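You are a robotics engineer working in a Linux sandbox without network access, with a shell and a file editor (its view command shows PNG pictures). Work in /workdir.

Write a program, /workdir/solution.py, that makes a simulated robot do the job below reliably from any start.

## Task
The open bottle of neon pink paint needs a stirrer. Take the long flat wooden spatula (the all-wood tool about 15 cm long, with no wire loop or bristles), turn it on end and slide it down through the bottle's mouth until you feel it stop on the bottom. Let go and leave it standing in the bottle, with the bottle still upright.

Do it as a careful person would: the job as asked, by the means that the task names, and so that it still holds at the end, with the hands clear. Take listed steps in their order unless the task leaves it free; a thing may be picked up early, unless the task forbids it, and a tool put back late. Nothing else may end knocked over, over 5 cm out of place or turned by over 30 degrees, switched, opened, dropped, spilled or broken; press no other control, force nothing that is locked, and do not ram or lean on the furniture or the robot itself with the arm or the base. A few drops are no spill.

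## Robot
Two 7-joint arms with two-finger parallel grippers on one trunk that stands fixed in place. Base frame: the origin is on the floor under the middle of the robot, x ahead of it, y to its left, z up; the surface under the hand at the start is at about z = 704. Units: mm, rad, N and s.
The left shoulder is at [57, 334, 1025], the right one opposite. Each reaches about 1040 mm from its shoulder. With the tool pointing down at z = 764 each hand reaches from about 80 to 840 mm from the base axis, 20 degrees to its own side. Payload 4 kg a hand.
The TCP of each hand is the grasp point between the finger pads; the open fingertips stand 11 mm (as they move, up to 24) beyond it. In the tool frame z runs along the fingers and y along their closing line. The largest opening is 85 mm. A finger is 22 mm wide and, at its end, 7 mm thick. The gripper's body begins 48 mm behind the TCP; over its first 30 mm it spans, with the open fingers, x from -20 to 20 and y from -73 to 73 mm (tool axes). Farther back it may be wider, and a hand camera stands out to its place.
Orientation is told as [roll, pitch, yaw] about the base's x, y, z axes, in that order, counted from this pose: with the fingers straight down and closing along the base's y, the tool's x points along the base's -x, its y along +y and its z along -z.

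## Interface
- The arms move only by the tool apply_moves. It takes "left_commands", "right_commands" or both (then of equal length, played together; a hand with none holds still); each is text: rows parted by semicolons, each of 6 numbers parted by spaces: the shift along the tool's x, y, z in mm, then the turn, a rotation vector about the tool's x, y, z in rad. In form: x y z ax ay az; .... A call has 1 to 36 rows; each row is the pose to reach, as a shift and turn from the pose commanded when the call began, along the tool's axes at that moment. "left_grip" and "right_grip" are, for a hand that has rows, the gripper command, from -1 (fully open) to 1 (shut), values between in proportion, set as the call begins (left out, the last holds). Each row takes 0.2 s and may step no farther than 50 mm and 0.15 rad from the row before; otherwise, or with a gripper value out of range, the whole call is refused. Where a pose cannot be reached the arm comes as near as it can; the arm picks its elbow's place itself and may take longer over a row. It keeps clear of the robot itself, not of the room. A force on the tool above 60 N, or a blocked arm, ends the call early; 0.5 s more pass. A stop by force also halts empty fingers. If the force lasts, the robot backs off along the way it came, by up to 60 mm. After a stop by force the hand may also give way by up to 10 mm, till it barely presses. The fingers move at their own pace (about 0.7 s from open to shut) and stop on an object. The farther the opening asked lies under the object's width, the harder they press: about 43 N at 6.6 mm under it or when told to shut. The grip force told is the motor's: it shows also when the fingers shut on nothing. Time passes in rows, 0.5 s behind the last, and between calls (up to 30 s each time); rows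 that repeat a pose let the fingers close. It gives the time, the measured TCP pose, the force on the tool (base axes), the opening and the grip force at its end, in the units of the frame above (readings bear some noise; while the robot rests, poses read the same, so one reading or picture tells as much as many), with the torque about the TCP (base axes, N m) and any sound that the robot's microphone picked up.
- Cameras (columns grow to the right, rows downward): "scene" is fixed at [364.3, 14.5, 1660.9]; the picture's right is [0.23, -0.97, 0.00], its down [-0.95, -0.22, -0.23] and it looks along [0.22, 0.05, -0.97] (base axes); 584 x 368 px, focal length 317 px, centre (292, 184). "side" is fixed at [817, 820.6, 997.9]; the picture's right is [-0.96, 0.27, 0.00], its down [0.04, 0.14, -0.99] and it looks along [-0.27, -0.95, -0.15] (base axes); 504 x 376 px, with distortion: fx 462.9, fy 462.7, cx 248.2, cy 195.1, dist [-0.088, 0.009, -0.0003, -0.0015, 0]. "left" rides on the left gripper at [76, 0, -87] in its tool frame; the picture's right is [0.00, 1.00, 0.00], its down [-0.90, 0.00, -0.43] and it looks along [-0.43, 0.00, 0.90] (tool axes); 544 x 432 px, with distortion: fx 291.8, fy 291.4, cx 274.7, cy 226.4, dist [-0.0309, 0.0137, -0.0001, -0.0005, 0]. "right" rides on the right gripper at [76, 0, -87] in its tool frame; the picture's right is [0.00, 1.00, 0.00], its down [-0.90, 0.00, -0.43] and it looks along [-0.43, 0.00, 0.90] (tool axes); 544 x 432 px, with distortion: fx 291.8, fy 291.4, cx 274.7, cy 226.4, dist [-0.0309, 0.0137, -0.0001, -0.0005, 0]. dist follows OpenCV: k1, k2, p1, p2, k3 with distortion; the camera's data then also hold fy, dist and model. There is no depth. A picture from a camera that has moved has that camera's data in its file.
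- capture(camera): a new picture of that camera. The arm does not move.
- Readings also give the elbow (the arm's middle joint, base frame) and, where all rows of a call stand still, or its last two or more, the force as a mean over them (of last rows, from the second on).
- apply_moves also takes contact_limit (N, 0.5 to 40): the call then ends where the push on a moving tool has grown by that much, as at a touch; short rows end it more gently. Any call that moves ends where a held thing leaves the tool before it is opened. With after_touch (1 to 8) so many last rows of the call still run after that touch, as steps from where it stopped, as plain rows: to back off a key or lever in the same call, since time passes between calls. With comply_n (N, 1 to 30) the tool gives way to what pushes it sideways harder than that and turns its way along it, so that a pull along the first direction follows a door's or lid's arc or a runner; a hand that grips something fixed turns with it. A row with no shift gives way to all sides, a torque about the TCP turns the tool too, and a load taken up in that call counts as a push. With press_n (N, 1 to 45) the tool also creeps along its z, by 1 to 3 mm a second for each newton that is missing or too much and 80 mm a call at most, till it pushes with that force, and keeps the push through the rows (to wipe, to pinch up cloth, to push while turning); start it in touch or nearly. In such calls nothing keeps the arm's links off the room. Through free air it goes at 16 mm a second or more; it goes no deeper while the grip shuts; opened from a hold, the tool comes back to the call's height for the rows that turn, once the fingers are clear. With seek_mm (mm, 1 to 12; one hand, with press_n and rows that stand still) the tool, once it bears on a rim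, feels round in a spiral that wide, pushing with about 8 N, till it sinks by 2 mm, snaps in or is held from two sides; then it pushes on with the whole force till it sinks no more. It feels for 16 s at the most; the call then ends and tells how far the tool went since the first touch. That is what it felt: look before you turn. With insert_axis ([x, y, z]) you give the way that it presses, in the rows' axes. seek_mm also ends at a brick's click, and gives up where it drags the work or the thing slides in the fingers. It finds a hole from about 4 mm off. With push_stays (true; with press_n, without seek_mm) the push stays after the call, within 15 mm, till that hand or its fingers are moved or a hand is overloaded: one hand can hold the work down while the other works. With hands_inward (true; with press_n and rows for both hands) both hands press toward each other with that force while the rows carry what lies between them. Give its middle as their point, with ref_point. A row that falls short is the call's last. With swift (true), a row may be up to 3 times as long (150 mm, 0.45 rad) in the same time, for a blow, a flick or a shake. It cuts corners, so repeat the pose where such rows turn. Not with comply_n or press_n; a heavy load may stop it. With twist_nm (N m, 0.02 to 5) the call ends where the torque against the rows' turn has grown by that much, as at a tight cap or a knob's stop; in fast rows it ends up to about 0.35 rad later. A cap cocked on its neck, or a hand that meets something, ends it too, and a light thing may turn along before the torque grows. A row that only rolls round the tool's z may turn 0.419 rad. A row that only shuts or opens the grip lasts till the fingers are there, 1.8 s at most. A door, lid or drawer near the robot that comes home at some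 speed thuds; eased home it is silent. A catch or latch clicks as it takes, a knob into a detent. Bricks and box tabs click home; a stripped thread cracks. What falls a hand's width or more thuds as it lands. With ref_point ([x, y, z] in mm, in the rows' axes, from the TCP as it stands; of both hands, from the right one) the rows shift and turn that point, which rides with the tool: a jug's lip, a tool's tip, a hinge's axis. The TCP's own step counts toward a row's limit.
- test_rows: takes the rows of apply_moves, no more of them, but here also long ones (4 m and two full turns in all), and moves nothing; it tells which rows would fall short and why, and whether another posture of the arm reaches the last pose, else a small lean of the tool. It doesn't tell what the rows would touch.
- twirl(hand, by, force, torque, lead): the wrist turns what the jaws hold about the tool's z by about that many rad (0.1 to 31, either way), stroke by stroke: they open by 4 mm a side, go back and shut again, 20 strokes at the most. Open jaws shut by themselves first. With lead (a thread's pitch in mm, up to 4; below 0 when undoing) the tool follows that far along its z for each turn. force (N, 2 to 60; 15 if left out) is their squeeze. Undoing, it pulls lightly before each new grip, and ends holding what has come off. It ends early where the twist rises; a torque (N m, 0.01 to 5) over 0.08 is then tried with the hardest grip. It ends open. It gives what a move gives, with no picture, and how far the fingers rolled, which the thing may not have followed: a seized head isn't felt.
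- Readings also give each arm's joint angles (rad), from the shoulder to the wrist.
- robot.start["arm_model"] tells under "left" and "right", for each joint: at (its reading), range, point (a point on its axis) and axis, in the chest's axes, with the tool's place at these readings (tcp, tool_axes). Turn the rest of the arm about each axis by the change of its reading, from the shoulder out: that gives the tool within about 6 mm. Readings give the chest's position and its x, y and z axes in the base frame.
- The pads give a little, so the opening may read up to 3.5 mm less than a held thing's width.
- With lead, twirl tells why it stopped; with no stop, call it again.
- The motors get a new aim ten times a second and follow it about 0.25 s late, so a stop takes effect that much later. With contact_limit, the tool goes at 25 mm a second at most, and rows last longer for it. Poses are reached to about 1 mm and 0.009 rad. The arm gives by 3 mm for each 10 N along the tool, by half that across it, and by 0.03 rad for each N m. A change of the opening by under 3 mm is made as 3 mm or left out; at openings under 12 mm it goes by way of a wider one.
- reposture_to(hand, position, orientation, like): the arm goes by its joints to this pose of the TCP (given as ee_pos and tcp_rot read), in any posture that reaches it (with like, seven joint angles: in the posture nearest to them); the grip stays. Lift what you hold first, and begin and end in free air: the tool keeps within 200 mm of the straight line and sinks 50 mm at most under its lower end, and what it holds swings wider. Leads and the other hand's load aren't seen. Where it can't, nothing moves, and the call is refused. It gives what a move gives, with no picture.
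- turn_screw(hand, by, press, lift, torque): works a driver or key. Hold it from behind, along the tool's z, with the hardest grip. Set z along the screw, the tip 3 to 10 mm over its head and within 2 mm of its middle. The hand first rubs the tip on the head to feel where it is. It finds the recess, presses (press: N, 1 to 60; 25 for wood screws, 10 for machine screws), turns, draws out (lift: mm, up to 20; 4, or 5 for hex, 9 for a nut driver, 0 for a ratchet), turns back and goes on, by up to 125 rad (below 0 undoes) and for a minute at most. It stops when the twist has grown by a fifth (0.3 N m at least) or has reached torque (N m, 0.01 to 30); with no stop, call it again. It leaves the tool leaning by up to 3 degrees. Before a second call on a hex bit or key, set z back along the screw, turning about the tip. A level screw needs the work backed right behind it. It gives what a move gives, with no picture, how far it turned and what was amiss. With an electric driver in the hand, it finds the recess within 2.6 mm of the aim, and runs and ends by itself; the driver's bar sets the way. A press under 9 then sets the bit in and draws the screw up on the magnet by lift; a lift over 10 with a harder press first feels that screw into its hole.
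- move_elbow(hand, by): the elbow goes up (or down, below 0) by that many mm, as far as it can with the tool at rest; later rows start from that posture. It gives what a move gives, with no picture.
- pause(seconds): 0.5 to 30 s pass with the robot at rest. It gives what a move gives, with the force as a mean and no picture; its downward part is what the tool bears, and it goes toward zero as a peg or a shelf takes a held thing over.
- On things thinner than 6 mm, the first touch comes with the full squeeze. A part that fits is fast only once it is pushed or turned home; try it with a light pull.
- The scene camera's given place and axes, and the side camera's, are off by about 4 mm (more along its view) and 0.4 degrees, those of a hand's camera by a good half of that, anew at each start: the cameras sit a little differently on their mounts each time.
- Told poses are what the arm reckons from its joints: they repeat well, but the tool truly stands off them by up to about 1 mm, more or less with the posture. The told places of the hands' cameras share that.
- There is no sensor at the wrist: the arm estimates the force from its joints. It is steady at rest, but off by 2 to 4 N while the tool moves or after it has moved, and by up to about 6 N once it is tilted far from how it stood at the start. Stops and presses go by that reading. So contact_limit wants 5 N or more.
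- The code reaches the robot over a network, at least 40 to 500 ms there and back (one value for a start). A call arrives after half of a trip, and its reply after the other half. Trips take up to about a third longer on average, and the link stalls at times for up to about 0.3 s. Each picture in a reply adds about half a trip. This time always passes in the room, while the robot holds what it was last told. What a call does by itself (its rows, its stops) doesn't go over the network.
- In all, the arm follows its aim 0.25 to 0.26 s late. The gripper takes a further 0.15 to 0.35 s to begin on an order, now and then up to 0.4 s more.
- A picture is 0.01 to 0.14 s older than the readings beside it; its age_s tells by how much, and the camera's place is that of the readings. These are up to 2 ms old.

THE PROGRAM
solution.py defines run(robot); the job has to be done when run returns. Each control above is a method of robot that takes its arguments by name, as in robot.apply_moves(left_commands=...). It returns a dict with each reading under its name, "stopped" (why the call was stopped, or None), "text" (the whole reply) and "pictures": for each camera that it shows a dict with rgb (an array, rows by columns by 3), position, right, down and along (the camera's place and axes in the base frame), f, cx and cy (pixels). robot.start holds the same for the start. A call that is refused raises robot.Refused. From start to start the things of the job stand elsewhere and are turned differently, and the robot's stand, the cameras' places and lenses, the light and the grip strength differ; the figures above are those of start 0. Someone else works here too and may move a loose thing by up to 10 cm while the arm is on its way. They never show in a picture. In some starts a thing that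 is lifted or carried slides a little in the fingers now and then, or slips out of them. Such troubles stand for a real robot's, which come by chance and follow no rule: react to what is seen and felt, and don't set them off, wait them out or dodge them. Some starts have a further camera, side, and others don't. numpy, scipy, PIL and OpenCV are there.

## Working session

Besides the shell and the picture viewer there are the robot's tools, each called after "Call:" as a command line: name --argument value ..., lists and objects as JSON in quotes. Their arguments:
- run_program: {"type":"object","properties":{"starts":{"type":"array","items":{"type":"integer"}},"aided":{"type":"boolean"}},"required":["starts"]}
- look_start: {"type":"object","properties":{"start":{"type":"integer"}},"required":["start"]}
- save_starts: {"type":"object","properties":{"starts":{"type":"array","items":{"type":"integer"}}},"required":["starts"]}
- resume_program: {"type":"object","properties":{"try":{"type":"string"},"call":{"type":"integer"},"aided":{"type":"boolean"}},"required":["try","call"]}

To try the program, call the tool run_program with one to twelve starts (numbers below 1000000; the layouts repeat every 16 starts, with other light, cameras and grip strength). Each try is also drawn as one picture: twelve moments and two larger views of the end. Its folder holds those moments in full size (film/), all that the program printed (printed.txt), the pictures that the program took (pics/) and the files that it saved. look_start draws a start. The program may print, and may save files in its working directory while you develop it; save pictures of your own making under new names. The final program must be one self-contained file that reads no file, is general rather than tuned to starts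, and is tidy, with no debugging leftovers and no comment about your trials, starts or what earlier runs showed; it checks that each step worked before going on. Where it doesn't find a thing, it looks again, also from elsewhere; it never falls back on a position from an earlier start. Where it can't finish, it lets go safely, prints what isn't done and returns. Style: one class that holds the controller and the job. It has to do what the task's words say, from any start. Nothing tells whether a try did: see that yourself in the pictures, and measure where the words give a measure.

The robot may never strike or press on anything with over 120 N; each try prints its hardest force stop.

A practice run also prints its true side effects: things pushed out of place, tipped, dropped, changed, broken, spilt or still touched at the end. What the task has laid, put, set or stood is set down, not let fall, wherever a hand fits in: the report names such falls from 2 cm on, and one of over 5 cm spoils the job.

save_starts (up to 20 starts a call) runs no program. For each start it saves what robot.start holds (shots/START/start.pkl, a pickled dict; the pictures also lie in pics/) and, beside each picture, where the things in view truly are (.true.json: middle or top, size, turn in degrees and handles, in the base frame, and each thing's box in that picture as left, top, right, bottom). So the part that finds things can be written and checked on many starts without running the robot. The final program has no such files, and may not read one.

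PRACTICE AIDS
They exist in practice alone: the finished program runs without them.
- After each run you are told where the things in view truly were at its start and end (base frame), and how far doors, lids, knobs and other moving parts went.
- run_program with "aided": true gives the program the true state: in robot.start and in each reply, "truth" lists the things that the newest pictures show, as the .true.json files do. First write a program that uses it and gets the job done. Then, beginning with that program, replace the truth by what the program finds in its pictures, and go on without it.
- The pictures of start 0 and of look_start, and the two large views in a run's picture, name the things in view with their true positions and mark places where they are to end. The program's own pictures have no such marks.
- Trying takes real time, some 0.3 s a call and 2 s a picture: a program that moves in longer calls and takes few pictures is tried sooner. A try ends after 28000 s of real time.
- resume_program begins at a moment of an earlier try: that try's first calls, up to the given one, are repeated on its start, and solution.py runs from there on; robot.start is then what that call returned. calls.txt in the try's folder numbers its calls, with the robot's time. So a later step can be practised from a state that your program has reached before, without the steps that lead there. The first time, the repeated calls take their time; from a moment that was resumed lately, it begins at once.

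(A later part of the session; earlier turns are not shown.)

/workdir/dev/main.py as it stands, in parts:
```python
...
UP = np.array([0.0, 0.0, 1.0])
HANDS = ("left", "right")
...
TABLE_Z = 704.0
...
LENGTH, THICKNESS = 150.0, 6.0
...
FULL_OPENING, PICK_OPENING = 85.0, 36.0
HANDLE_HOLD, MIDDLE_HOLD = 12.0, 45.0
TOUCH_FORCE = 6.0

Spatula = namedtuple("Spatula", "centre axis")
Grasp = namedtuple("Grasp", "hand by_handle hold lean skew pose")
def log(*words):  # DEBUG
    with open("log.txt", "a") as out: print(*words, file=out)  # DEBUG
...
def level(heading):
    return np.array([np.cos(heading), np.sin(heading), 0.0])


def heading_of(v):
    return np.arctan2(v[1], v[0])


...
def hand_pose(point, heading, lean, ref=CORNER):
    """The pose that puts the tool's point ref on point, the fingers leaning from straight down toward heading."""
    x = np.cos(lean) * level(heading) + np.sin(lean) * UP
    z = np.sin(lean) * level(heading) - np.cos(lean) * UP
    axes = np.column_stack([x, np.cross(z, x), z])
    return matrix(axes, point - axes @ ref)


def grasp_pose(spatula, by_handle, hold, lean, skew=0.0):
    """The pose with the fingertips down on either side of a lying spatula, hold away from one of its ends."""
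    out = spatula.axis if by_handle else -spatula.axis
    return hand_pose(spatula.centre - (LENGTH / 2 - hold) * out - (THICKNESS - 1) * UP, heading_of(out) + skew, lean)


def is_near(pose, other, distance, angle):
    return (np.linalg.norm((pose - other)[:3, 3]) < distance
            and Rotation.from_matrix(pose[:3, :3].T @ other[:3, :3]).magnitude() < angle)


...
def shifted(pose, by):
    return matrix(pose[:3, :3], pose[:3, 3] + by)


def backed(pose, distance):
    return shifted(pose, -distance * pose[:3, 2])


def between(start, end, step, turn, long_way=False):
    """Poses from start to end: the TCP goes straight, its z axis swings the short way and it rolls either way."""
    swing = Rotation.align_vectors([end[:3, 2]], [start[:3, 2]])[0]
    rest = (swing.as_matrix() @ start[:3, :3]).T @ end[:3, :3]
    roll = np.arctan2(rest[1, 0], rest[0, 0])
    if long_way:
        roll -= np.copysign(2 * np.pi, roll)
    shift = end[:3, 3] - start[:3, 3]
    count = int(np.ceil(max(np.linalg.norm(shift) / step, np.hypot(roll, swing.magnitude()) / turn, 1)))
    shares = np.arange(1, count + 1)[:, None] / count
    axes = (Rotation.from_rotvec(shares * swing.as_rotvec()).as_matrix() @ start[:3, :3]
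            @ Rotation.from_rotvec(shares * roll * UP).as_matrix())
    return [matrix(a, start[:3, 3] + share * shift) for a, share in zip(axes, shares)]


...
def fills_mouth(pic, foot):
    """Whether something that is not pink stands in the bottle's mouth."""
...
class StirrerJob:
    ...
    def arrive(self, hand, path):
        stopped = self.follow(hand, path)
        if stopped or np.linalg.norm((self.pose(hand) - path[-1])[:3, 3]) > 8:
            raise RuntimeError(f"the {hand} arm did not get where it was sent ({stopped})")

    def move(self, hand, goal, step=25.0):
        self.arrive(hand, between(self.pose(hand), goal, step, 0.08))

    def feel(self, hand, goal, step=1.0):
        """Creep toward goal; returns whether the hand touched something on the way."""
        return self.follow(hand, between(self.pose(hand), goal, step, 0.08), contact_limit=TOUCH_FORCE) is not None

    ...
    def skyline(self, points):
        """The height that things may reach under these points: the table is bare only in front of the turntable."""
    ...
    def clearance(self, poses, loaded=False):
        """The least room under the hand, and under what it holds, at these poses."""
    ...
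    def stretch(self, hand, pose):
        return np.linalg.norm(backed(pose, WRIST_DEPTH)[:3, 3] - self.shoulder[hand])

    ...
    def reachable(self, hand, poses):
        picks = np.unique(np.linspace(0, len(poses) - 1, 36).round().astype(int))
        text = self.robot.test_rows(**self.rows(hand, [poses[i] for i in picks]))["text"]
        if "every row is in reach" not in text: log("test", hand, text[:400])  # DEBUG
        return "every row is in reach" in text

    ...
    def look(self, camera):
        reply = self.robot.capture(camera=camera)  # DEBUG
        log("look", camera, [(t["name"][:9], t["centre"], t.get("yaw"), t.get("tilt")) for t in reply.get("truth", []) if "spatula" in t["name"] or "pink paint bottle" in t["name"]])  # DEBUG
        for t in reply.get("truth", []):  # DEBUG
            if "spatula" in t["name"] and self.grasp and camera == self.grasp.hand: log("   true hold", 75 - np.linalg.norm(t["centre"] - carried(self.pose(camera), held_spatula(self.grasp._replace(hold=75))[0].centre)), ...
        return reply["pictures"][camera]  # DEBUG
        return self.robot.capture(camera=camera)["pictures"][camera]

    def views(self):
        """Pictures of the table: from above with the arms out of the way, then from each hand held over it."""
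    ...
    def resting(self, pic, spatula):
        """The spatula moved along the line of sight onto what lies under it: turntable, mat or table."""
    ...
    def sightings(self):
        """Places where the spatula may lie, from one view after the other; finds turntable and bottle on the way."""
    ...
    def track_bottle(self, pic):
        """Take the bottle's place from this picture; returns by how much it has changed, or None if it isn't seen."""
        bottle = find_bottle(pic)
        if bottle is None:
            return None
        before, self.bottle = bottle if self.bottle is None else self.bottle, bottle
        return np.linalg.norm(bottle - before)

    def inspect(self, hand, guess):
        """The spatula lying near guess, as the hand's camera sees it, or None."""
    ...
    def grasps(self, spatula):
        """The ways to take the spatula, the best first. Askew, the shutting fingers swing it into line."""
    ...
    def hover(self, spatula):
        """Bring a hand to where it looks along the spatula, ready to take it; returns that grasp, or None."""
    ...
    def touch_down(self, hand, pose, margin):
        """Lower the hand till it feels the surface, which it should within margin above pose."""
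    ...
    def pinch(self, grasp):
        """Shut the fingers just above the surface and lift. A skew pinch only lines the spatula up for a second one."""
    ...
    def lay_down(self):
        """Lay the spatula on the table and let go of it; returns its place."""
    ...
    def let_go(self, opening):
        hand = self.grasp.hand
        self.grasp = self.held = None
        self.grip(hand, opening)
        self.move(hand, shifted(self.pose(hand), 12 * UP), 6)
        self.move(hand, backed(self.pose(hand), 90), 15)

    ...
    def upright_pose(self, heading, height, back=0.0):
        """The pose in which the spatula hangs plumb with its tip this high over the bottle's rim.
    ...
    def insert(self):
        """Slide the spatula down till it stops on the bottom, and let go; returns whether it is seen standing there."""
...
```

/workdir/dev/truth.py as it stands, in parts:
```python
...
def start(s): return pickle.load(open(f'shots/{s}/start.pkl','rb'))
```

```bash
cd /workdir && sed -n '361,$p' solution.py
```

```text
    def follow(self, hand, poses, **options):
        """Go through poses; returns why the arm stopped early, or None."""
        for first in range(0, len(poses), 36):
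            self.state = self.robot.apply_moves(**self.rows(hand, poses[first:first + 36]), **options)
            stopped = self.state["stopped"]
            s = self.state  # DEBUG
            log("   t", s["time"], hand, "corner", carried(self.pose(hand), CORNER), "F", s[hand + "_ft_force"], "open", s[hand + "_opening"], s[hand + "_grasp_force"], "q", np.array(s[hand + "_joint angles"]), (s["stopped"] or "")[:110], s.get("sound", ""))  # DEBUG
            self.check_grip()
            if stopped:
                return stopped
        return None

    def check_grip(self):
        """Make sure that the fingers still press on the spatula, if they held it."""
        if self.grasp is None:
            return
        hand = self.grasp.hand
        if self.state[hand + "_grasp_force"] < 8:
            self.state = self.robot.pause(seconds=1.0)
            log("weak grip", self.state[hand + "_opening"], self.state[hand + "_grasp_force"])  # DEBUG
        if not 4 < self.state[hand + "_opening"] < 24:
            self.grasp = self.held = None
            raise RuntimeError("the spatula is not in the fingers")

    def arrive(self, hand, path):
        stopped = self.follow(hand, path)
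        if stopped or np.linalg.norm((self.pose(hand) - path[-1])[:3, 3]) > 8:
            raise RuntimeError(f"the {hand} arm did not get where it was sent ({stopped})")

    def move(self, hand, goal, step=25.0):
        self.arrive(hand, between(self.pose(hand), goal, step, 0.08))

    def feel(self, hand, goal, step=1.0):
        """Creep toward goal; returns whether the hand touched something on the way."""
        return self.follow(hand, between(self.pose(hand), goal, step, 0.08), contact_limit=TOUCH_FORCE) is not None

    def grip(self, hand, opening):
        self.follow(hand, [self.pose(hand)] * 5, **{hand + "_grip": 1 - 2 * opening / FULL_OPENING})

    def skyline(self, points):
        """The height that things may reach under these points: the table is bare only in front of the turntable."""
        ahead, aside = np.moveaxis(points[..., :2] - self.plate[:2], -1, 0)
        away = np.hypot(ahead, aside)
        height = np.select(
            [np.linalg.norm(points[..., :2] - self.bottle[:2], axis=-1) < 45, away < PLATE_RADIUS + 8, ahead > 120,
             (np.abs(aside) > 350) & (ahead > -250), (np.abs(aside) > 175) & (ahead > -140), ahead > -140],
            [BOTTLE_HEIGHT + 8, PLATE_HEIGHT, 250, 220, 100, MAT_HEIGHT + 5], 0)
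        return TABLE_Z + height

    def clearance(self, poses, loaded=False):
        """The least room under the hand, and under what it holds, at these poses."""
        balls = HAND_BALLS
        if loaded:
            line = self.held.centre + np.linspace(-LENGTH / 2, LENGTH / 2, 7)[:, None] * self.held.axis
            balls = np.vstack([balls, np.column_stack([line, np.full(len(line), 8.0)])])
        centres = np.array([carried(pose, balls[:, :3]) for pose in poses])
        points = centres[:, :, None] + balls[:, 3, None, None] * BALL_UNDERSIDE
        return np.min(points[..., 2] - self.skyline(points))

    def stretch(self, hand, pose):
        return np.linalg.norm(backed(pose, WRIST_DEPTH)[:3, 3] - self.shoulder[hand])

    def suits(self, hand, poses):
        """Whether these poses are within the arm's length and clear of the room."""
        return (all(WRIST_REACH[0] < self.stretch(hand, pose) < WRIST_REACH[1] for pose in poses)
                and self.clearance(poses) > 3)

    def reachable(self, hand, poses):
        picks = np.unique(np.linspace(0, len(poses) - 1, 36).round().astype(int))
        text = self.robot.test_rows(**self.rows(hand, [poses[i] for i in picks]))["text"]
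        if "every row is in reach" not in text: log("test", hand, text[:400])  # DEBUG
        return "every row is in reach" in text

    def travel(self, hand, goal, then=()):
        """Go to goal over everything in between, by a way from which the poses in then can be reached, too."""
        start, loaded = self.pose(hand), self.grasp is not None and hand == self.grasp.hand
        onward = [pose for a, b in zip([goal, *then], then) for pose in between(a, b, 30, 0.1)]
        for long_way in (False, True):
            for height in TABLE_Z + np.arange(BOTTLE_HEIGHT + 60, 420, 40):
                first, last = (shifted(pose, max(height - pose[2, 3], 0) * UP) for pose in (start, goal))
                across = between(first, last, 30, 0.1, long_way)
                if self.clearance(across, loaded) > 12:
                    path = between(start, first, 30, 0.1) + across + between(last, goal, 30, 0.1)
                    if self.reachable(hand, path + onward):
                        self.arrive(hand, path)
                        return True
                    break
        return False

    def park(self, hand):
        goal = hand_pose(self.shoulder[hand] * [0, 1.3, 0] + [380, 0, TABLE_Z + 300], np.pi, 0.0)
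        if np.allclose(self.pose(hand)[:3, 3], goal[:3, 3], atol=20):
            return
        if self.plate is None or self.bottle is None:
            self.move(hand, goal, 35)
        elif not self.travel(hand, goal):
            raise RuntimeError(f"the {hand} arm finds no way to its rest")

    # Looking

    def look(self, camera):
        reply = self.robot.capture(camera=camera)  # DEBUG
        log("look", camera, [(t["name"][:9], t["centre"], t.get("yaw"), t.get("tilt")) for t in reply.get("truth", []) if "spatula" in t["name"] or "pink paint bottle" in t["name"]])  # DEBUG
        for t in reply.get("truth", []):  # DEBUG
            if "spatula" in t["name"] and self.grasp and camera == self.grasp.hand: log("   true hold", 75 - np.linalg.norm(t["centre"] - carried(self.pose(camera), held_spatula(self.grasp._replace(hold=75))[0].centre)), "true centre in tool", carried(np.linalg.inv(self.pose(camera)), np.array(t["centre"])))  # DEBUG
        return reply["pictures"][camera]  # DEBUG
        return self.robot.capture(camera=camera)["pictures"][camera]

    def views(self):
        """Pictures of the table: from above with the arms out of the way, then from each hand held over it."""
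        for hand in HANDS:
            self.park(hand)
        self.overview = self.look("scene")
        yield self.overview
        for hand in HANDS:
            lookout = hand_pose(self.shoulder[hand] * [0, 0.4, 0] + [520, 0, TABLE_Z + 330], np.pi, np.radians(-10))
            self.move(hand, lookout, 35)
            pic = self.look(hand)
            self.park(hand)
            yield pic

    def resting(self, pic, spatula):
        """The spatula moved along the line of sight onto what lies under it: turntable, mat or table."""
        for height in (PLATE_HEIGHT, MAT_HEIGHT, 0):
            centre = at_height(pic, spatula.centre, TABLE_Z + height + THICKNESS - 1)
            offset = (centre - self.plate)[:2]
            if np.linalg.norm(offset) < PLATE_RADIUS or (height < PLATE_HEIGHT and offset[0] > -130):
                break
        return Spatula(centre, spatula.axis)

    def sightings(self):
        """Places where the spatula may lie, from one view after the other; finds turntable and bottle on the way."""
        for pic in self.views():
            self.track_bottle(pic)
            self.plate = find_plate(pic) if self.plate is None else self.plate
            log("plate", self.plate)  # DEBUG
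            if self.plate is not None and self.bottle is not None:
                middle = self.plate + [-200, -60, THICKNESS]
                sticks = [self.resting(pic, stick) for stick in spot_sticks(pic, middle, 480)]
                sticks = [stick for stick in sticks if np.all(np.abs(stick.centre - middle) < 330) and self.grasps(stick)]
                yield from sorted(sticks, key=lambda stick: (stick.centre[2] < middle[2] - 10, stick.centre[2]))[:3]

    def track_bottle(self, pic):
        """Take the bottle's place from this picture; returns by how much it has changed, or None if it isn't seen."""
        bottle = find_bottle(pic)
        if bottle is None:
            return None
        before, self.bottle = bottle if self.bottle is None else self.bottle, bottle
        return np.linalg.norm(bottle - before)

    def inspect(self, hand, guess):
        """The spatula lying near guess, as the hand's camera sees it, or None."""
        pic = self.look(hand)
        for stick in spot_sticks(pic, guess.centre, 200)[:3]:
            quality, spatula = fit_lying(pic, stick)
            height = self.resting(pic, spatula).centre[2]
            if (quality > 0.35 and abs(spatula.centre[2] - height) < 20
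                    and np.linalg.norm(spatula.centre - guess.centre) < LENGTH):
                to_near_end = np.copysign(LENGTH / 2, (pic["position"] - spatula.centre) @ spatula.axis) * spatula.axis
                log("-> centre", at_height(pic, spatula.centre + to_near_end, height) - to_near_end)  # DEBUG
                return Spatula(at_height(pic, spatula.centre + to_near_end, height) - to_near_end, spatula.axis)
        return None

    def check_hold(self):
        """Measure how the spatula sits in the fingers; returns the picture."""
        hand = self.grasp.hand
        pic = self.look(hand)
        quality, held = fit_held(pic, self.pose(hand), self.grasp)
        if quality < 0.25:
            raise RuntimeError("the spatula is not to be seen in the fingers")
        self.held = held
        log("   fit centre in tool", held.centre)  # DEBUG
        return pic

    # Picking up and laying down

    def grasps(self, spatula):
        """The ways to take the spatula, the best first. Askew, the shutting fingers swing it into line."""
        ways = [(True, HANDLE_HOLD, lean, 0) for lean in (50, 45, 55, 40, 35)]
        ways += [(False, hold, lean, 0) for hold in (MIDDLE_HOLD, 28.0) for lean in (50, 45, 55, 40, 30, 20)]
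        ways += [(by_handle, MIDDLE_HOLD, lean, side * skew)
                 for skew in (12, 24, 36, 48, 56) for lean in (45, 55) for side in (1, -1) for by_handle in (True, False)]
        options = []
        for rank, (by_handle, hold, lean, skew) in enumerate(ways):
            lean, skew = np.radians([lean, skew])
            pose = grasp_pose(spatula, by_handle, hold, lean, skew)
            for hand in HANDS:
                if self.suits(hand, [pose, shifted(pose, 30 * UP), backed(pose, 110)]):
                    cost = 10 * (hold != HANDLE_HOLD) + rank + max(self.stretch(hand, pose) - 600, 0) / 40
                    options.append((cost, Grasp(hand, by_handle, hold, lean, skew, pose)))
        return [grasp for _, grasp in sorted(options, key=lambda option: option[0])]

    def hover(self, spatula):
        """Bring a hand to where it looks along the spatula, ready to take it; returns that grasp, or None."""
        for grasp in self.grasps(spatula)[:8]:
            self.park(HANDS[grasp.hand == "left"])
            if self.travel(grasp.hand, backed(grasp.pose, 110), then=[grasp.pose]):
                log("hover", grasp[:3], np.degrees(grasp[3:5]))  # DEBUG
                self.grip(grasp.hand, PICK_OPENING / np.cos(grasp.skew))
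                return grasp
        return None

    def pick(self, spatula):
        """Take the spatula that is thought to lie there; returns False if it doesn't, or is out of reach."""
        for _ in range(5):
            planned = self.hover(spatula)
            spatula = planned and self.inspect(planned.hand, spatula)
            if spatula is None:
                return False
            hand, options = planned.hand, self.grasps(spatula)
            handy = [grasp for grasp in options if grasp.hand == hand and is_near(grasp.pose, planned.pose, 50, 0.2)
                     and grasp.hold == options[0].hold and abs(grasp.skew) <= abs(planned.skew)]
            if not handy:
                continue
            grasp = handy[0]
            self.move(hand, shifted(grasp.pose, 14 * UP), 15)
            seen = self.inspect(hand, spatula)
            pose = seen and grasp_pose(seen, *grasp[1:5])
            if seen and is_near(pose, grasp.pose, 10, 0.1):
                self.pinch(grasp._replace(pose=pose))
                return True
            print("The spatula is no longer where it was.")
            self.move(hand, backed(grasp.pose, 110))
            spatula = self.inspect(hand, spatula) or seen or spatula
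        return False

    def touch_down(self, hand, pose, margin):
        """Lower the hand till it feels the surface, which it should within margin above pose."""
        for _ in range(3):
            if not self.feel(hand, shifted(pose, -14 * UP)):
                break
            if self.pose(hand)[2, 3] < pose[2, 3] + margin:
                return
        raise RuntimeError("the surface is not felt where it should be")

    def pinch(self, grasp):
        """Shut the fingers just above the surface and lift. A skew pinch only lines the spatula up for a second one."""
        hand = grasp.hand
        self.move(hand, shifted(grasp.pose, 7 * UP))
        for opening in (24, 0) if grasp.skew else (0,):
            self.touch_down(hand, grasp.pose, 2.5)
            self.move(hand, shifted(self.pose(hand), 1.3 * UP))
            self.grip(hand, 0)
            if opening:
                self.grip(hand, opening)
        self.grasp, self.held = grasp, held_spatula(grasp)[0]
        self.check_grip()
        self.move(hand, shifted(self.pose(hand), 30 * UP), 8)
        self.check_hold()

    def is_bare(self, spatula):
        """Whether the overview shows plain table all round this place."""
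        grid = level_grid(spatula.centre, LENGTH / 2 + 25, 5.0, heading_of(spatula.axis))[12:-12]
        brightest = cv2.blur(self.overview["rgb"].max(2).astype(np.float32), (3, 3))
        values = sample(self.overview, brightest, grid, outside=255.0)
        return np.median(values) < 140 and np.percentile(values, 99) < np.median(values) + 50

    def berths(self):
        """Places on the bare table where the held spatula can be laid for its handle to be taken, the best first."""
        hand, by_handle, hold, lean = self.grasp[:4]
        inward = -np.copysign(np.pi / 2, self.shoulder[hand][1])
        options = []
        for ahead in range(-380, -219, 40):
            for aside in range(-240, 41, 56):
                for turn in np.radians(np.arange(-60, 61, 20)):
                    centre, out = self.plate * [1, 1, 0] + [ahead, aside, TABLE_Z + THICKNESS - 1], level(inward + turn)
                    spatula = Spatula(centre, out if by_handle else -out)
                    pose, retake = grasp_pose(spatula, by_handle, hold, lean), grasp_pose(spatula, True, HANDLE_HOLD, 0.87)
                    room = min(np.linalg.norm((centre + d * out - self.bottle)[:2]) for d in range(-180, 181, 60))
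                    stretch = max(self.stretch(hand, pose), min(self.stretch(other, retake) for other in HANDS))
                    cost = (abs(turn) + max(stretch - 640, 0) / 40 + max(150 - room, 0) / 40
                            + np.linalg.norm(centre[:2] - self.plate[:2]) / 400)
                    options.append((cost, pose, spatula))
        for _, pose, spatula in sorted(options, key=lambda option: option[0]):
            if (self.suits(hand, [pose, backed(pose, 110)]) and self.is_bare(spatula)
                    and any(grasp.hold == HANDLE_HOLD for grasp in self.grasps(spatula))):
                yield pose, spatula

    def lay_down(self):
        """Lay the spatula on the table and let go of it; returns its place."""
        hand = self.grasp.hand
        for pose, spatula in islice(self.berths(), 25):
            log("lay", spatula)  # DEBUG
            if not self.travel(hand, shifted(pose, 60 * UP), then=[pose]):
                continue
            if (self.track_bottle(self.look("scene")) or 0) > 25:
                raise RuntimeError("the bottle has been moved")
            self.move(hand, shifted(pose, 12 * UP), 12)
            self.touch_down(hand, pose, 8)
            self.let_go(PICK_OPENING)
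            return spatula
        raise RuntimeError("there is no place to lay the spatula down")

    def let_go(self, opening):
        hand = self.grasp.hand
        self.grasp = self.held = None
        self.grip(hand, opening)
        self.move(hand, shifted(self.pose(hand), 12 * UP), 6)
        self.move(hand, backed(self.pose(hand), 90), 15)

    # Inserting

    def upright_pose(self, heading, height, back=0.0):
        """The pose in which the spatula hangs plumb with its tip this high over the bottle's rim.

        It hangs a little off the middle of the mouth, which leaves the lowest corner of the fingers more room.
        """
        axis = self.held.axis
        pose = hand_pose(np.zeros(3), heading, np.arctan2(axis[2], axis[0]) - np.pi / 2, ref=self.tip())
        mouth = self.bottle + BOTTLE_HEIGHT * UP + (back - 4.0) * level(heading)
        return shifted(pose, mouth - height * pose[:3, :3] @ axis)

    def tip(self):
        return self.held.centre + LENGTH / 2 * self.held.axis

    def turn_on_end(self):
        """Carry the spatula to the bottle and hang it plumb beside the mouth, over the table; returns the heading."""
        hand = self.grasp.hand
        home = heading_of(self.shoulder[hand] - self.bottle)
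        headings = home + np.radians([0, 25, -25, 50, -50, 80, -80, 110, -110])
        for heading in sorted(headings, key=lambda h: (self.bottle + 50 * level(h) - self.plate)[0] < -450):
            view, above, deep = (self.upright_pose(heading, *place) for place in ((25, 50), (12,), (-BOTTLE_HEIGHT,)))
            if (all(380 < self.stretch(hand, pose) < 700 for pose in (view, above, deep))
                    and self.clearance([view, above]) > 20 and self.travel(hand, view, then=[above, deep])):
                return heading
        raise RuntimeError("the hand finds no way to the bottle")

    def bottle_shift(self, pic):
        """How far the bottle is from where it was thought to be, by this picture or else by one from above."""
        shift = self.track_bottle(pic)
        if shift is None:
            shift = self.track_bottle(self.look("scene"))
        if shift is None:
            raise RuntimeError("the bottle is not to be seen")
        return shift

    def enter_mouth(self):
        """Bring the spatula's tip into the bottle's mouth; returns the hand's heading."""
        hand = self.grasp.hand
        for _ in range(4):
            heading = self.turn_on_end()
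            if self.bottle_shift(self.check_hold()) > 30:
                continue
            self.move(hand, self.upright_pose(heading, 12), 15)
            if self.bottle_shift(self.check_hold()) > 12:
                continue
            if np.linalg.norm(self.tip() - CORNER) > LENGTH - 4:
                raise RuntimeError("the spatula has slid to the very end of the fingers")
            self.move(hand, self.upright_pose(heading, 8), 15)
            if not self.feel(hand, self.upright_pose(heading, -22), 3) and self.bottle_shift(self.look(hand)) < 10:
                return heading
            self.move(hand, shifted(self.pose(hand), 50 * UP), 10)
        raise RuntimeError("the spatula does not go into the mouth")

    def insert(self):
        """Slide the spatula down till it stops on the bottom, and let go; returns whether it is seen standing there."""
        hand = self.grasp.hand
        heading = self.enter_mouth()
        depth = BOTTLE_HEIGHT - BOTTLE_FLOOR
        self.feel(hand, self.upright_pose(heading, 14 - depth), 5)
        self.touch_down(hand, self.upright_pose(heading, -depth), 7)
        log("tip", carried(self.pose(hand), self.tip()))  # DEBUG
        self.look(hand)  # DEBUG
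        self.let_go(19)
        pic = self.look(hand)
        return self.track_bottle(pic) is not None and fills_mouth(pic, self.bottle)

    # The job

    def attempt(self):
        """One round from whatever state the last one left; returns whether the spatula stands in the bottle."""
        if not (self.grasp and self.pick(self.lay_down())) and not any(map(self.pick, self.sightings())):
            raise RuntimeError("the spatula is not found within reach")
        return self.grasp.hold == HANDLE_HOLD and self.insert()

    def run(self):
        np.set_printoptions(precision=1, suppress=True, linewidth=200)  # DEBUG
        for _ in range(6):
            try:
                if self.attempt():
                    for hand in HANDS:
                        self.park(hand)
                    print("The spatula stands in the bottle.")
                    return
            except (RuntimeError, self.robot.Refused) as trouble:
                print("Starting over:", trouble)
                log("TROUBLE", trouble)  # DEBUG
                self.look("scene")  # DEBUG
        print("Not done.")


def run(robot):
    StirrerJob(robot).run()
```

```bash
cd /workdir && cat dev/lib.py && cat dev/show.py && cat dev/tile.py && ls runs && cat dev/data.py
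```

```text
import numpy as np, cv2
from scipy.spatial.transform import Rotation as Rot
R0=np.diag([-1.,1.,-1.])
def unit(v): v=np.asarray(v,float); return v/np.linalg.norm(v)
def rv(v): return Rot.from_rotvec(v).as_matrix()
def rpy2R(r): return Rot.from_euler('xyz',r).as_matrix()@R0
def R2rpy(R): return Rot.from_matrix(R@R0.T).as_euler('xyz')
class Kin:
    def __init__(s,start,hand):
        m=start['arm_model'][hand]
        A=np.array(start['chest axes']).T; c=np.array(start['chest position'])
        s.at=np.array(m['at']); s.rng=np.array(m['range'])
        s.pt=np.array(m['point'])@A.T+c; ax=np.array(m['axis'])@A.T; s.ax=ax/np.linalg.norm(ax,axis=1)[:,None]
        s.tcp=A@np.array(m['tcp'])+c; s.R=A@np.array(m['tool_axes']).T
        s.K=np.array([[[0,-a[2],a[1]],[a[2],0,-a[0]],[-a[1],a[0],0]] for a in s.ax]); s.K2=s.K@s.K
    def fk(s,q):
        d=np.asarray(q)-s.at
        Rs=np.eye(3)+np.sin(d)[:,None,None]*s.K+(1-np.cos(d))[:,None,None]*s.K2
        R=np.eye(3); t=np.zeros(3); P=np.empty((7,3)); X=np.empty((7,3))
        for i in range(7):
            P[i]=R@s.pt[i]+t; X[i]=R@s.ax[i]
            R=R@Rs[i]; t=P[i]-R@s.pt[i]
        return R@s.tcp+t,R@s.R,P,X
    def ik(s,p,R,q,iters=60,margin=0.05):
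        q=np.array(q,float)
        for _ in range(iters):
            pp,RR,P,X=s.fk(q)
            e=np.r_[(p-pp)/300,cv2.Rodrigues(R@RR.T)[0].ravel()]
            if np.abs(e).max()<1e-3: return q
            J=np.vstack([np.cross(X,pp-P).T/300,X.T])
            dq=J.T@np.linalg.solve(J@J.T+2e-3*np.eye(6),e)
            q=np.clip(q+dq/max(1,np.abs(dq).max()/0.4),s.rng[:,0]+margin,s.rng[:,1]-margin)
        return None
def grasp_R(s,theta,side,roll=0):
    """s: horizontal unit along long part; side=+1 camera on long part's side"""
    z=np.sin(theta)*s+np.cos(theta)*np.array([0,0,-1.])
    x=side*(np.cos(theta)*s+np.sin(theta)*np.array([0,0,1.]))
    return rv(s*roll)@np.column_stack([x,np.cross(z,x),z])
class Cam:
    def __init__(s,p):
        s.rgb=p['rgb']; s.o=np.array(p['position'],float); s.R=np.array([p['right'],p['down'],p['along']],float)
        s.K=np.array([[p['f'],0,p['cx']],[0,p.get('fy',p['f']),p['cy']],[0,0,1.]]); s.d=np.array(p.get('dist',np.zeros(5)),float)
    def proj(s,P):
        P=np.asarray(P,float); c=(P-s.o)@s.R.T; x=c[...,0]/c[...,2]; y=c[...,1]/c[...,2]; r=x*x+y*y; k1,k2,p1,p2,k3=s.d
        g=1+r*(k1+r*(k2+r*k3))
        return np.stack([s.K[0,0]*(x*g+2*p1*x*y+p2*(r+2*x*x))+s.K[0,2],s.K[1,1]*(y*g+p1*(r+2*y*y)+2*p2*x*y)+s.K[1,2]],-1)
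    def ray(s,uv):
        n=cv2.undistortPoints(np.asarray(uv,float).reshape(-1,1,2),s.K,s.d).reshape(-1,2)
        return np.c_[n,np.ones(len(n))]@s.R
    def onz(s,uv,z):
        r=s.ray(uv); return s.o+r*((z-s.o[2])/r[:,2])[:,None]
    def ortho(s,c,u,v,nu,nv,res):
        a,b=np.meshgrid((np.arange(nu)-(nu-1)/2)*res,(np.arange(nv)-(nv-1)/2)*res)
        m=s.proj(np.array(c)+a[...,None]*u+b[...,None]*v).astype(np.float32)
        return cv2.remap(s.rgb,m[...,0],m[...,1],cv2.INTER_CUBIC)
import sys,re
# compact view of a run's log
for run in sys.argv[1:]:
    print('==',run); out=[]
    for l in open(run+'/log.txt'):
        l=l.rstrip()
        if l.startswith(('stick','   fit c','lying','plate','bottle')): continue
        if l.startswith('   t '):
            m=re.match(r'\s+t (\S+) (\w)\w+ corner (\[.*?\]) F .*? open (\S+) (\S+) q \[.*?\](.*)',l)
            if not m[6].strip(): continue
            out.append(f't{m[1]} STOP z{m[3].strip("[]").split()[2]} '+('touch' if 'force on the tool changed' in m[6] else m[6][:110])); continue
        if l.startswith('look'):
            m=re.search(r"wooden mo', \[(.*?)\], (\S+), (\S+)\)",l); s=('S'+m[1].replace('.0','').replace(' ','')+'/'+m[2][:-2]+'/'+m[3]) if m else ''
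            out.append(l.split()[1][0].upper()+':'+s); continue
        if l.startswith('   true hold'): out.append('hold%.1f'%float(l.split()[2])); continue
        if l.startswith('held'): out.append(re.sub(r'\s+',' ',l.replace('pitch, yaw deg','').replace('aside, slide',''))); continue
        if l.startswith('test'): out.append('test:'+l.split()[1][0]+' '+(re.search(r'\(row \d+: (.{0,22})',l) or [0,''])[1]); continue
        out.append(re.sub(r'\s+',' ',l.replace('Spatula(centre=array','').replace('axis=array','')))
    print(' | '.join(out))
import sys,cv2,numpy as np,pickle
out=sys.argv[1]; cols=int(sys.argv[2]); sc=float(sys.argv[3]); ims=[]
for f in sys.argv[4:]:
    im=pickle.load(open(f,'rb'))[0]['rgb'][:,:,::-1] if f.endswith('pkl') else cv2.imread(f)
    im=cv2.resize(im,None,fx=sc,fy=sc,interpolation=cv2.INTER_CUBIC if sc>1 else cv2.INTER_AREA)
    cv2.putText(im,'/'.join(f.split('/')[-3:])[-34:],(4,16),0,0.5,(0,255,255),1); ims.append(im)
h=max(i.shape[0] for i in ims); w=max(i.shape[1] for i in ims)
rows=-(-len(ims)//cols); M=np.zeros((rows*h,cols*w,3),np.uint8)
for k,i in enumerate(ims): M[k//cols*h:k//cols*h+i.shape[0],k%cols*w:k%cols*w+i.shape[1]]=i
cv2.imwrite(out,M)
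002_start2
003_start2
004_start2
007_start0
007_start13
007_start3
007_start6
008_start1
008_start10
008_start13
008_start3
008_start5
008_start6
009_start10
009_start11
009_start3
009_start5
009_start7
009_start8
010_start5
import json,glob,re,ast,cv2,numpy as np
def loadpic(png):
    d=json.load(open(png[:-4]+'.json'))
    d['rgb']=cv2.imread(png)[:,:,::-1].copy()
    for k in('position','right','down','along'): d[k]=np.array(d[k],float)
    return d
def looks(run):
    """(png, cam, truth spatula, truth bottle, following lines) for an aided run"""
    L=open(run+'/log.txt').read().split('\n')
    pngs=[p for p in sorted(glob.glob(run+'/pics/*.png')) if '/000_' not in p]
    idx=[i for i,l in enumerate(L) if l.startswith('look ')]
    assert len(idx)==len(pngs),(run,len(idx),len(pngs))
    out=[]
    for i,p in zip(idx,pngs):
        _,cam,rest=L[i].split(' ',2); T=ast.literal_eval(rest)
        sp=[t for t in T if t[0].startswith('wooden')]; bo=[t for t in T if t[0].startswith('neon')]
        out.append((p,cam,sp[0] if sp else None,bo[0] if bo else None,L[i+1]))
    return out
```

```bash
cd /workdir && python dev/show.py runs/009_start5 | cut -c1-220 | head -150
```

```text
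== runs/009_start5
S:S715,154,783/-69/0 | hover ('left', False, 45.0) [50. 0.] | L:S715,154,783/-69/0 | -> centre [714.5 158.5 785. ] | L:S715,154,783/-69/0 | -> centre [715.2 155.6 785. ] | t26.7 STOP z780.1 touch | L:S715,154,813/-70/1 |
```

```bash
cd /workdir && cat > dev/t10.py <<'E'
import pickle,numpy as np,glob
np.set_printoptions(precision=2,suppress=True,linewidth=200)
for s in range(0,56,3):
    d=pickle.load(open(f'shots/{s}/start.pkl','rb'))
    print(s,*[ (np.array(d[h+'_ee_pos']).round(),np.array(d[h+'_tcp_rot']),np.array(d[h+'_joint angles'])) for h in ('left','right')])
print(d['arm_model']['left']['range'],d['arm_model']['right']['range'])
print(d['arm_model']['left'])
E
python dev/t10.py | sed 's/array//g'; cat runs/009_start5/printed.txt; wc -l runs/009_start5/log.txt; cat runs/009_start5/calls.txt | cut -c1-150 | head -30
```

```text
0 (([518., 301., 946.]), ([ 0., -0.,  0.]), ([-0.6 ,  0.74, -1.16,  1.59,  0.7 ,  1.28,  2.46])) (([ 511., -184., 1018.]), ([0., 0., 0.]), ([-0.17,  0.54, -0.81,  1.4 ,  0.39,  1.37,  2.5 ]))
3 (([535., 327., 969.]), ([ 0., -0.,  0.]), ([ 0.63,  0.61,  1.05,  1.54, -0.55,  1.3 , -2.66])) (([456., -56., 945.]), ([0., 0., 0.]), ([ 0.38,  0.53, -0.34,  1.52,  0.19,  1.12,  2.38]))
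6 (([557., 288., 969.]), ([ 0., -0.,  0.]), ([-0.41,  0.67, -0.88,  1.41,  0.52,  1.3 ,  2.64])) (([ 501., -210.,  974.]), ([0., 0., 0.]), ([-0.23,  0.53, -0.78,  1.55,  0.39,  1.22,  2.53]))
9 (([ 510.,  364., 1015.]), ([0., 0., 0.]), ([ 0.51,  0.46,  0.9 ,  1.53, -0.36,  1.33, -2.72])) (([ 516., -171.,  987.]), ([ 0., -0.,  0.]), ([-0.13,  0.58, -0.78,  1.43,  0.41,  1.29,  2.46]))
12 (([ 480.,  255., 1011.]), ([ 0., -0.,  0.]), ([-0.5 ,  0.51, -1.04,  1.57,  0.45,  1.32,  2.54])) (([ 524., -143., 1020.]), ([0., 0., 0.]), ([-0.01,  0.57, -0.69,  1.29,  0.36,  1.4 ,  2.48]))
15 (([518., 353., 974.]), ([0., 0., 0.]), ([ 0.5 ,  0.51,  0.86,  1.59, -0.4 ,  1.23, -2.71])) (([535., -97., 957.]), ([ 0.,  0., -0.]), ([ 0.18,  0.65, -0.5 ,  1.32,  0.31,  1.25,  2.45]))
18 (([530., 284., 979.]), ([ 0., -0.,  0.]), ([-0.53,  0.7 , -1.14,  1.49,  0.65,  1.36,  2.5 ])) (([ 513., -179.,  953.]), ([0., 0., 0.]), ([-0.14,  0.6 , -0.76,  1.52,  0.43,  1.2 ,  2.45]))
21 (([538., 206., 922.]), ([0., 0., 0.]), ([-0.21,  0.69, -0.8 ,  1.51,  0.52,  1.17,  2.46])) (([ 524., -145., 1020.]), ([ 0., -0.,  0.]), ([-0.02,  0.57, -0.69,  1.3 ,  0.36,  1.4 ,  2.48]))
24 (([555., 235., 937.]), ([-0.,  0.,  0.]), ([-0.23,  0.66, -0.71,  1.45,  0.45,  1.19,  2.59])) (([ 570., -261.,  927.]), ([ 0.,  0., -0.]), ([-0.4 ,  0.82, -1.03,  1.42,  0.71,  1.3 ,  2.46]))
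27 (([571., 259., 943.]), ([0., 0., 0.]), ([-0.31,  0.72, -0.83,  1.39,  0.53,  1.26,  2.59])) (([ 524., -146.,  970.]), ([ 0., -0.,  0.]), ([-0.01,  0.6 , -0.66,  1.41,  0.37,  1.25,  2.46]))
30 (([558., 287., 960.]), ([-0.,  0.,  0.]), ([-0.45,  0.72, -0.99,  1.42,  0.61,  1.32,  2.57])) (([ 530., -123.,  921.]), ([0., 0., 0.]), ([ 0.06,  0.67, -0.61,  1.44,  0.4 ,  1.15,  2.41]))
33 (([526., 307., 988.]), ([0., 0., 0.]), ([-0.6 ,  0.69, -1.17,  1.49,  0.64,  1.38,  2.54])) (([ 526., -136.,  993.]), ([0., 0., 0.]), ([ 0.04,  0.58, -0.61,  1.34,  0.33,  1.32,  2.49]))
36 (([557., 506., 964.]), ([ 0., -0.,  0.]), ([ 0.08,  0.66,  0.77,  1.35, -0.46,  1.32, -2.44])) (([458., -33., 961.]), ([0., 0., 0.]), ([ 0.46,  0.54, -0.29,  1.44,  0.15,  1.19,  2.37]))
39 (([534., 328., 925.]), ([0., 0., 0.]), ([ 0.65,  0.7 ,  1.09,  1.62, -0.65,  1.23, -2.56])) (([ 520., -159.,  972.]), ([-0., -0.,  0.]), ([-0.08,  0.6 , -0.74,  1.44,  0.41,  1.26,  2.44]))
42 (([ 515.,  274., 1003.]), ([-0., -0.,  0.]), ([-0.53,  0.64, -1.14,  1.48,  0.58,  1.39,  2.51])) (([534., -97., 965.]), ([ 0., -0.,  0.]), ([ 0.14,  0.65, -0.58,  1.31,  0.36,  1.28,  2.42]))
45 (([519., 351., 957.]), ([ 0.,  0., -0.]), ([-0.73,  0.78, -1.27,  1.57,  0.76,  1.36,  2.53])) (([ 514., -179.,  988.]), ([ 0., -0.,  0.]), ([-0.15,  0.56, -0.78,  1.45,  0.41,  1.29,  2.48]))
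48 (([477., 260., 998.]), ([0., 0., 0.]), ([-0.52,  0.52, -1.05,  1.61,  0.46,  1.29,  2.53])) (([ 520., -158.,  930.]), ([ 0., -0.,  0.]), ([-0.06,  0.63, -0.68,  1.51,  0.42,  1.15,  2.43]))
51 (([ 511.,  364., 1026.]), ([0., 0., 0.]), ([ 0.38,  0.4 ,  0.67,  1.49, -0.25,  1.33, -2.82])) (([534., -98., 934.]), ([ 0., -0.,  0.]), ([ 0.13,  0.68, -0.58,  1.36,  0.38,  1.21,  2.4 ]))
54 (([529., 272., 948.]), ([0., 0., 0.]), ([-0.48,  0.71, -1.06,  1.54,  0.64,  1.27,  2.47])) (([ 514., -176.,  976.]), ([ 0.,  0., -0.]), ([-0.15,  0.59, -0.8 ,  1.47,  0.43,  1.26,  2.45]))
[[-3.05433, 3.05433], [-2.19911, 2.19911], [-3.05433, 3.05433], [0.03491, 2.53073], [-3.05433, 3.05433], [-2.04204, 2.04204], [-3.05433, 3.05433]] [[-3.05433, 3.05433], [-2.19911, 2.19911], [-3.05433, 3.05433], [0.03491, 2.53073], [-3.05433, 3.05433], [-2.04204, 2.04204], [-3.05433, 3.05433]]
{'at': [-0.48154, 0.71227, -1.05976, 1.54095, 0.63966, 1.26833, 2.47208], 'range': [[-3.05433, 3.05433], [-2.19911, 2.19911], [-3.05433, 3.05433], [0.03491, 2.53073], [-3.05433, 3.05433], [-2.04204, 2.04204], [-3.05433, 3.05433]], 'point': [[60.0, 330.0, -128.4], [57.5, 334.8, 0.0], [176.4, 404.1, 159.2], [296.0, 463.0, 322.1], [449.8, 334.9, 263.9], [529.1, 272.0, 232.4], [529.1, 271.7, 65.0]], 'axis': [[0.0, 0.0, -1.0], [-0.4631, 0.8863, 0.0], [0.5792, 0.3026, 0.7569], [0.3586, 0.7392, -0.57], [0.7491, -0.5923, -0.2969], [0.6202, 0.7844, -0.0001], [0.0009, -0.0008, -1.0]], 'slides': [False, False, False, False, False, False, False], 'tcp': [529.2, 271.6, -77.1], 'tool_axes': [[-1.0, -0.0005, -0.0009], [-0.0005, 1.0, -0.0008], [0.0009, -0.0008, -1.0]]}
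Starting over: the spatula is not in the fingers
Starting over: the spatula is not in the fingers
Starting over: the spatula is not in the fingers
Not done.
113 runs/009_start5/log.txt
1 2.8 s apply_moves
2 6.0 s apply_moves
3 6.6 s capture
4 8.5 s test_rows
5 14.3 s apply_moves
6 17.1 s apply_moves
7 17.6 s capture
8 20.7 s apply_moves
9 21.2 s capture
10 23.1 s apply_moves
11 26.7 s apply_moves
12 27.9 s apply_moves
13 30.6 s apply_moves
14 32.4 s apply_moves
15 32.9 s capture
16 33.9 s test_rows
17 35.4 s apply_moves
18 35.9 s capture
19 36.7 s test_rows
20 42.3 s apply_moves
21 42.8 s capture
22 44.8 s test_rows
23 50.7 s apply_moves
24 53.4 s apply_moves
25 53.9 s capture
26 56.9 s apply_moves
27 57.4 s capture
28 59.3 s apply_moves
29 62.7 s apply_moves
30 63.9 s apply_moves
```

```bash
cd /workdir && cp solution.py dev/sol_v2.py && python - <<'E'
import re
s=open('solution.py').read()
def rep(a,b,n=1):
    global s
    assert s.count(a)==n,(s.count(a),a)
    s=s.replace(a,b)

rep('''TOUCH_FORCE = 6.0
''','''TOUCH_FORCE = 6.0
ROUNDS = 24
''')

# roll helper
rep('''def between(start, end, step, turn, long_way=False):
    """Poses from start to end: the TCP goes straight, its z axis swings the short way and it rolls either way."""
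    swing = Rotation.align_vectors([end[:3, 2]], [start[:3, 2]])[0]
    rest = (swing.as_matrix() @ start[:3, :3]).T @ end[:3, :3]
    roll = np.arctan2(rest[1, 0], rest[0, 0])
    if long_way:
        roll -= np.copysign(2 * np.pi, roll)
    shift''','''def swing_and_roll(start, end):
    """The turn from start to end, split into the shortest swing of the tool's z axis and a roll about it."""
    swing = Rotation.align_vectors([end[:3, 2]], [start[:3, 2]])[0]
    rest = (swing.as_matrix() @ start[:3, :3]).T @ end[:3, :3]
    return swing, np.arctan2(rest[1, 0], rest[0, 0])


def between(start, end, step, turn, extra_roll=0.0):
    """Evenly spaced poses on the straight way from start to end; extra_roll is a number of full turns, in rad."""
    swing, roll = swing_and_roll(start, end)
    roll += extra_roll
    shift''')

rep('''        self.grasp = self.held = None

    # Moving''','''        self.grasp = self.held = None
        self.was_over_mouth = False

    # Moving''')

rep('''        """The height that things may reach under these points: the table is bare only in front of the turntable."""
''','''        """The height that things may reach under these points: the table is bare only in front of the turntable."""
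        if self.plate is None or self.bottle is None:
            return TABLE_Z + LENGTH
''')
rep('''    def clearance(self, poses, loaded=False):
        """The least room under the hand, and under what it holds, at these poses."""''','''    def clearance(self, poses, loaded=False, floor=TABLE_Z):
        """The least room under the hand, and under what it holds, at these poses."""''')
rep('''points[..., 2] - self.skyline(points))''','''points[..., 2] - np.maximum(self.skyline(points), floor))''')

a=s.index('    def travel('); b=s.index('    # Looking')
s=s[:a]+'''    def routes(self, hand, goal):
        """Ways to goal: straight if it is near, else high over the table, rolling either way round."""
        start, loaded = self.pose(hand), self.grasp is not None and hand == self.grasp.hand
        straight = between(start, goal, 25, 0.08)
        if is_near(start, goal, 100, 0.5) and self.clearance(straight, loaded) > 12:
            yield straight
        roll = swing_and_roll(start, goal)[1]
        wrist = self.state[hand + "_joint angles"][6] + roll
        for extra in sorted([0, -np.copysign(2 * np.pi, roll)], key=lambda extra: abs(wrist + extra)):
            for height in TABLE_Z + np.arange(185, 420, 40):
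                first, last = (shifted(pose, max(height - pose[2, 3], 0) * UP) for pose in (start, goal))
                across = between(first, last, 30, 0.1, extra)
                if self.clearance(across, loaded, floor=TABLE_Z + LENGTH) > 12:
                    yield between(start, first, 30, 0.1) + across + between(last, goal, 30, 0.1)
                    break

    def travel(self, hand, goal, then=()):
        """Go to goal by a way from which the poses in then can be reached, too; returns False if there is none."""
        onward = [pose for a, b in zip([goal, *then], then) for pose in between(a, b, 30, 0.1)]
        for path in self.routes(hand, goal):
            if self.reachable(hand, path + onward):
                self.arrive(hand, path)
                return True
        return False

    def park(self, hand):
        """Take the hand to its rest, high at its own side. An arm that is wound up goes there by its joints."""
        goal = hand_pose(self.shoulder[hand] * [0, 1.3, 0] + [380, 0, TABLE_Z + 300], 0.0, 0.0)
        if is_near(self.pose(hand), goal, 20, 0.2) or self.travel(hand, goal):
            return
        log("REPOSTURE", hand)  # DEBUG
        self.move(hand, shifted(self.pose(hand), max(goal[2, 3] - self.pose(hand)[2, 3], 0) * UP))
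        self.state = self.robot.reposture_to(hand=hand, position=goal[:3, 3].tolist(), orientation=[0.0, 0.0, np.pi])

'''+s[b:]

a=s.index('        for hand in HANDS:\n            lookout'); b=s.index('    def resting(')
s=s[:a]+'''        for hand in HANDS:
            for lean in np.radians([50, 20]):
                if self.travel(hand, hand_pose(self.shoulder[hand] * [0, 0.4, 0] + [420, 0, TABLE_Z + 300], 0.0, lean)):
                    yield self.look(hand)
            self.park(hand)

'''+s[b:]

rep('''                    cost = 10 * (hold != HANDLE_HOLD) + rank + max(self.stretch(hand, pose) - 600, 0) / 40
''','''                    cost = (10 * (hold != HANDLE_HOLD) + rank + max(self.stretch(hand, pose) - 600, 0) / 40
                            + np.linalg.norm((self.pose(hand) - pose)[:3, 3]) / 300)
''')
rep('self.grasps(spatula)[:8]','self.grasps(spatula)[:20]')

a=s.index('    def pick('); b=s.index('    def touch_down(')
s=s[:a]+'''    def confirm(self, grasp, spatula):
        """Look again; returns the spatula as seen, and the grasp fitted to it if that changes it but little."""
        seen = self.inspect(grasp.hand, spatula)
        if seen is None:
            return None, None
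        pose = grasp_pose(seen, grasp.by_handle, grasp.hold, grasp.lean, grasp.skew)
        return seen, grasp._replace(pose=pose) if is_near(pose, grasp.pose, 12, 0.1) else None

    def pick(self, spatula):
        """Take the spatula that is thought to lie there; returns False if it doesn't, or is out of reach."""
        for _ in range(6):
            planned = self.hover(spatula)
            if planned is None:
                return False
            spatula, grasp = self.confirm(planned, spatula)
            if grasp:
                self.move(grasp.hand, shifted(grasp.pose, 14 * UP), 15)
                seen, grasp = self.confirm(grasp, spatula)
                if grasp:
                    self.pinch(grasp)
                    return True
                print("The spatula is no longer where it was.")
                self.move(planned.hand, backed(planned.pose, 110))
                spatula = self.inspect(planned.hand, spatula) or seen or spatula
            if spatula is None:
                return False
        return False

'''+s[b:]

rep('''            self.move(hand, self.upright_pose(heading, 12), 15)
''','''            self.was_over_mouth = True
            self.move(hand, self.upright_pose(heading, 12), 15)
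''')

a=s.index('    # The job'); b=s.index('def run(robot)')
s=s[:a]+'''    def stands_in_bottle(self):
        """Whether the spatula is in the bottle, by a look at the mouth from above."""
        self.track_bottle(next(self.views()))
        for hand in sorted(HANDS, key=lambda hand: np.linalg.norm(self.shoulder[hand] - self.bottle)):
            heading = heading_of(self.bottle - self.shoulder[hand])
            if self.travel(hand, hand_pose(self.bottle + 200 * UP - 90 * level(heading), heading, np.radians(35))):
                pic = self.look(hand)
                if self.track_bottle(pic) is not None:
                    return fills_mouth(pic, self.bottle)
                self.park(hand)
        raise RuntimeError("the bottle's mouth is not to be seen")

    # The job

    def attempt(self):
        """One round from whatever state the last one left; returns whether the spatula stands in the bottle."""
        if self.was_over_mouth and self.grasp is None:
            if self.stands_in_bottle():
                return True
            self.was_over_mouth = False
        if not (self.grasp and self.pick(self.lay_down())) and not any(map(self.pick, self.sightings())):
            raise RuntimeError("the spatula is not found within reach")
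        return self.grasp.hold == HANDLE_HOLD and self.insert()

    def set_down(self):
        """Lower the held spatula onto whatever is under it, and let go."""
        hand = self.grasp.hand
        self.feel(hand, shifted(self.pose(hand), (TABLE_Z - self.pose(hand)[2, 3]) * UP), 5)
        self.let_go(PICK_OPENING)

    def guarded(self, step, *arguments):
        """The result of step, or None if it fails."""
        try:
            return step(*arguments)
        except (RuntimeError, self.robot.Refused) as trouble:
            print("Trouble:", trouble)
            log("TROUBLE", trouble)  # DEBUG
            return None

    def run(self):
        np.set_printoptions(precision=1, suppress=True, linewidth=200)  # DEBUG
        done = any(self.guarded(self.attempt) for _ in range(ROUNDS))
        for put_away in (self.lay_down, self.set_down):
            if self.grasp:
                self.guarded(put_away)
        for hand in HANDS:
            self.guarded(self.park, hand)
        print("The spatula stands in the bottle." if done else "Not done: the spatula does not stand in the bottle.")


'''+s[b:]
open('solution.py','w').write(s)
E
python -c "import ast;ast.parse(open('/workdir/solution.py').read())" && cp solution.py dev/main.py
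```

```text
(no output)
```

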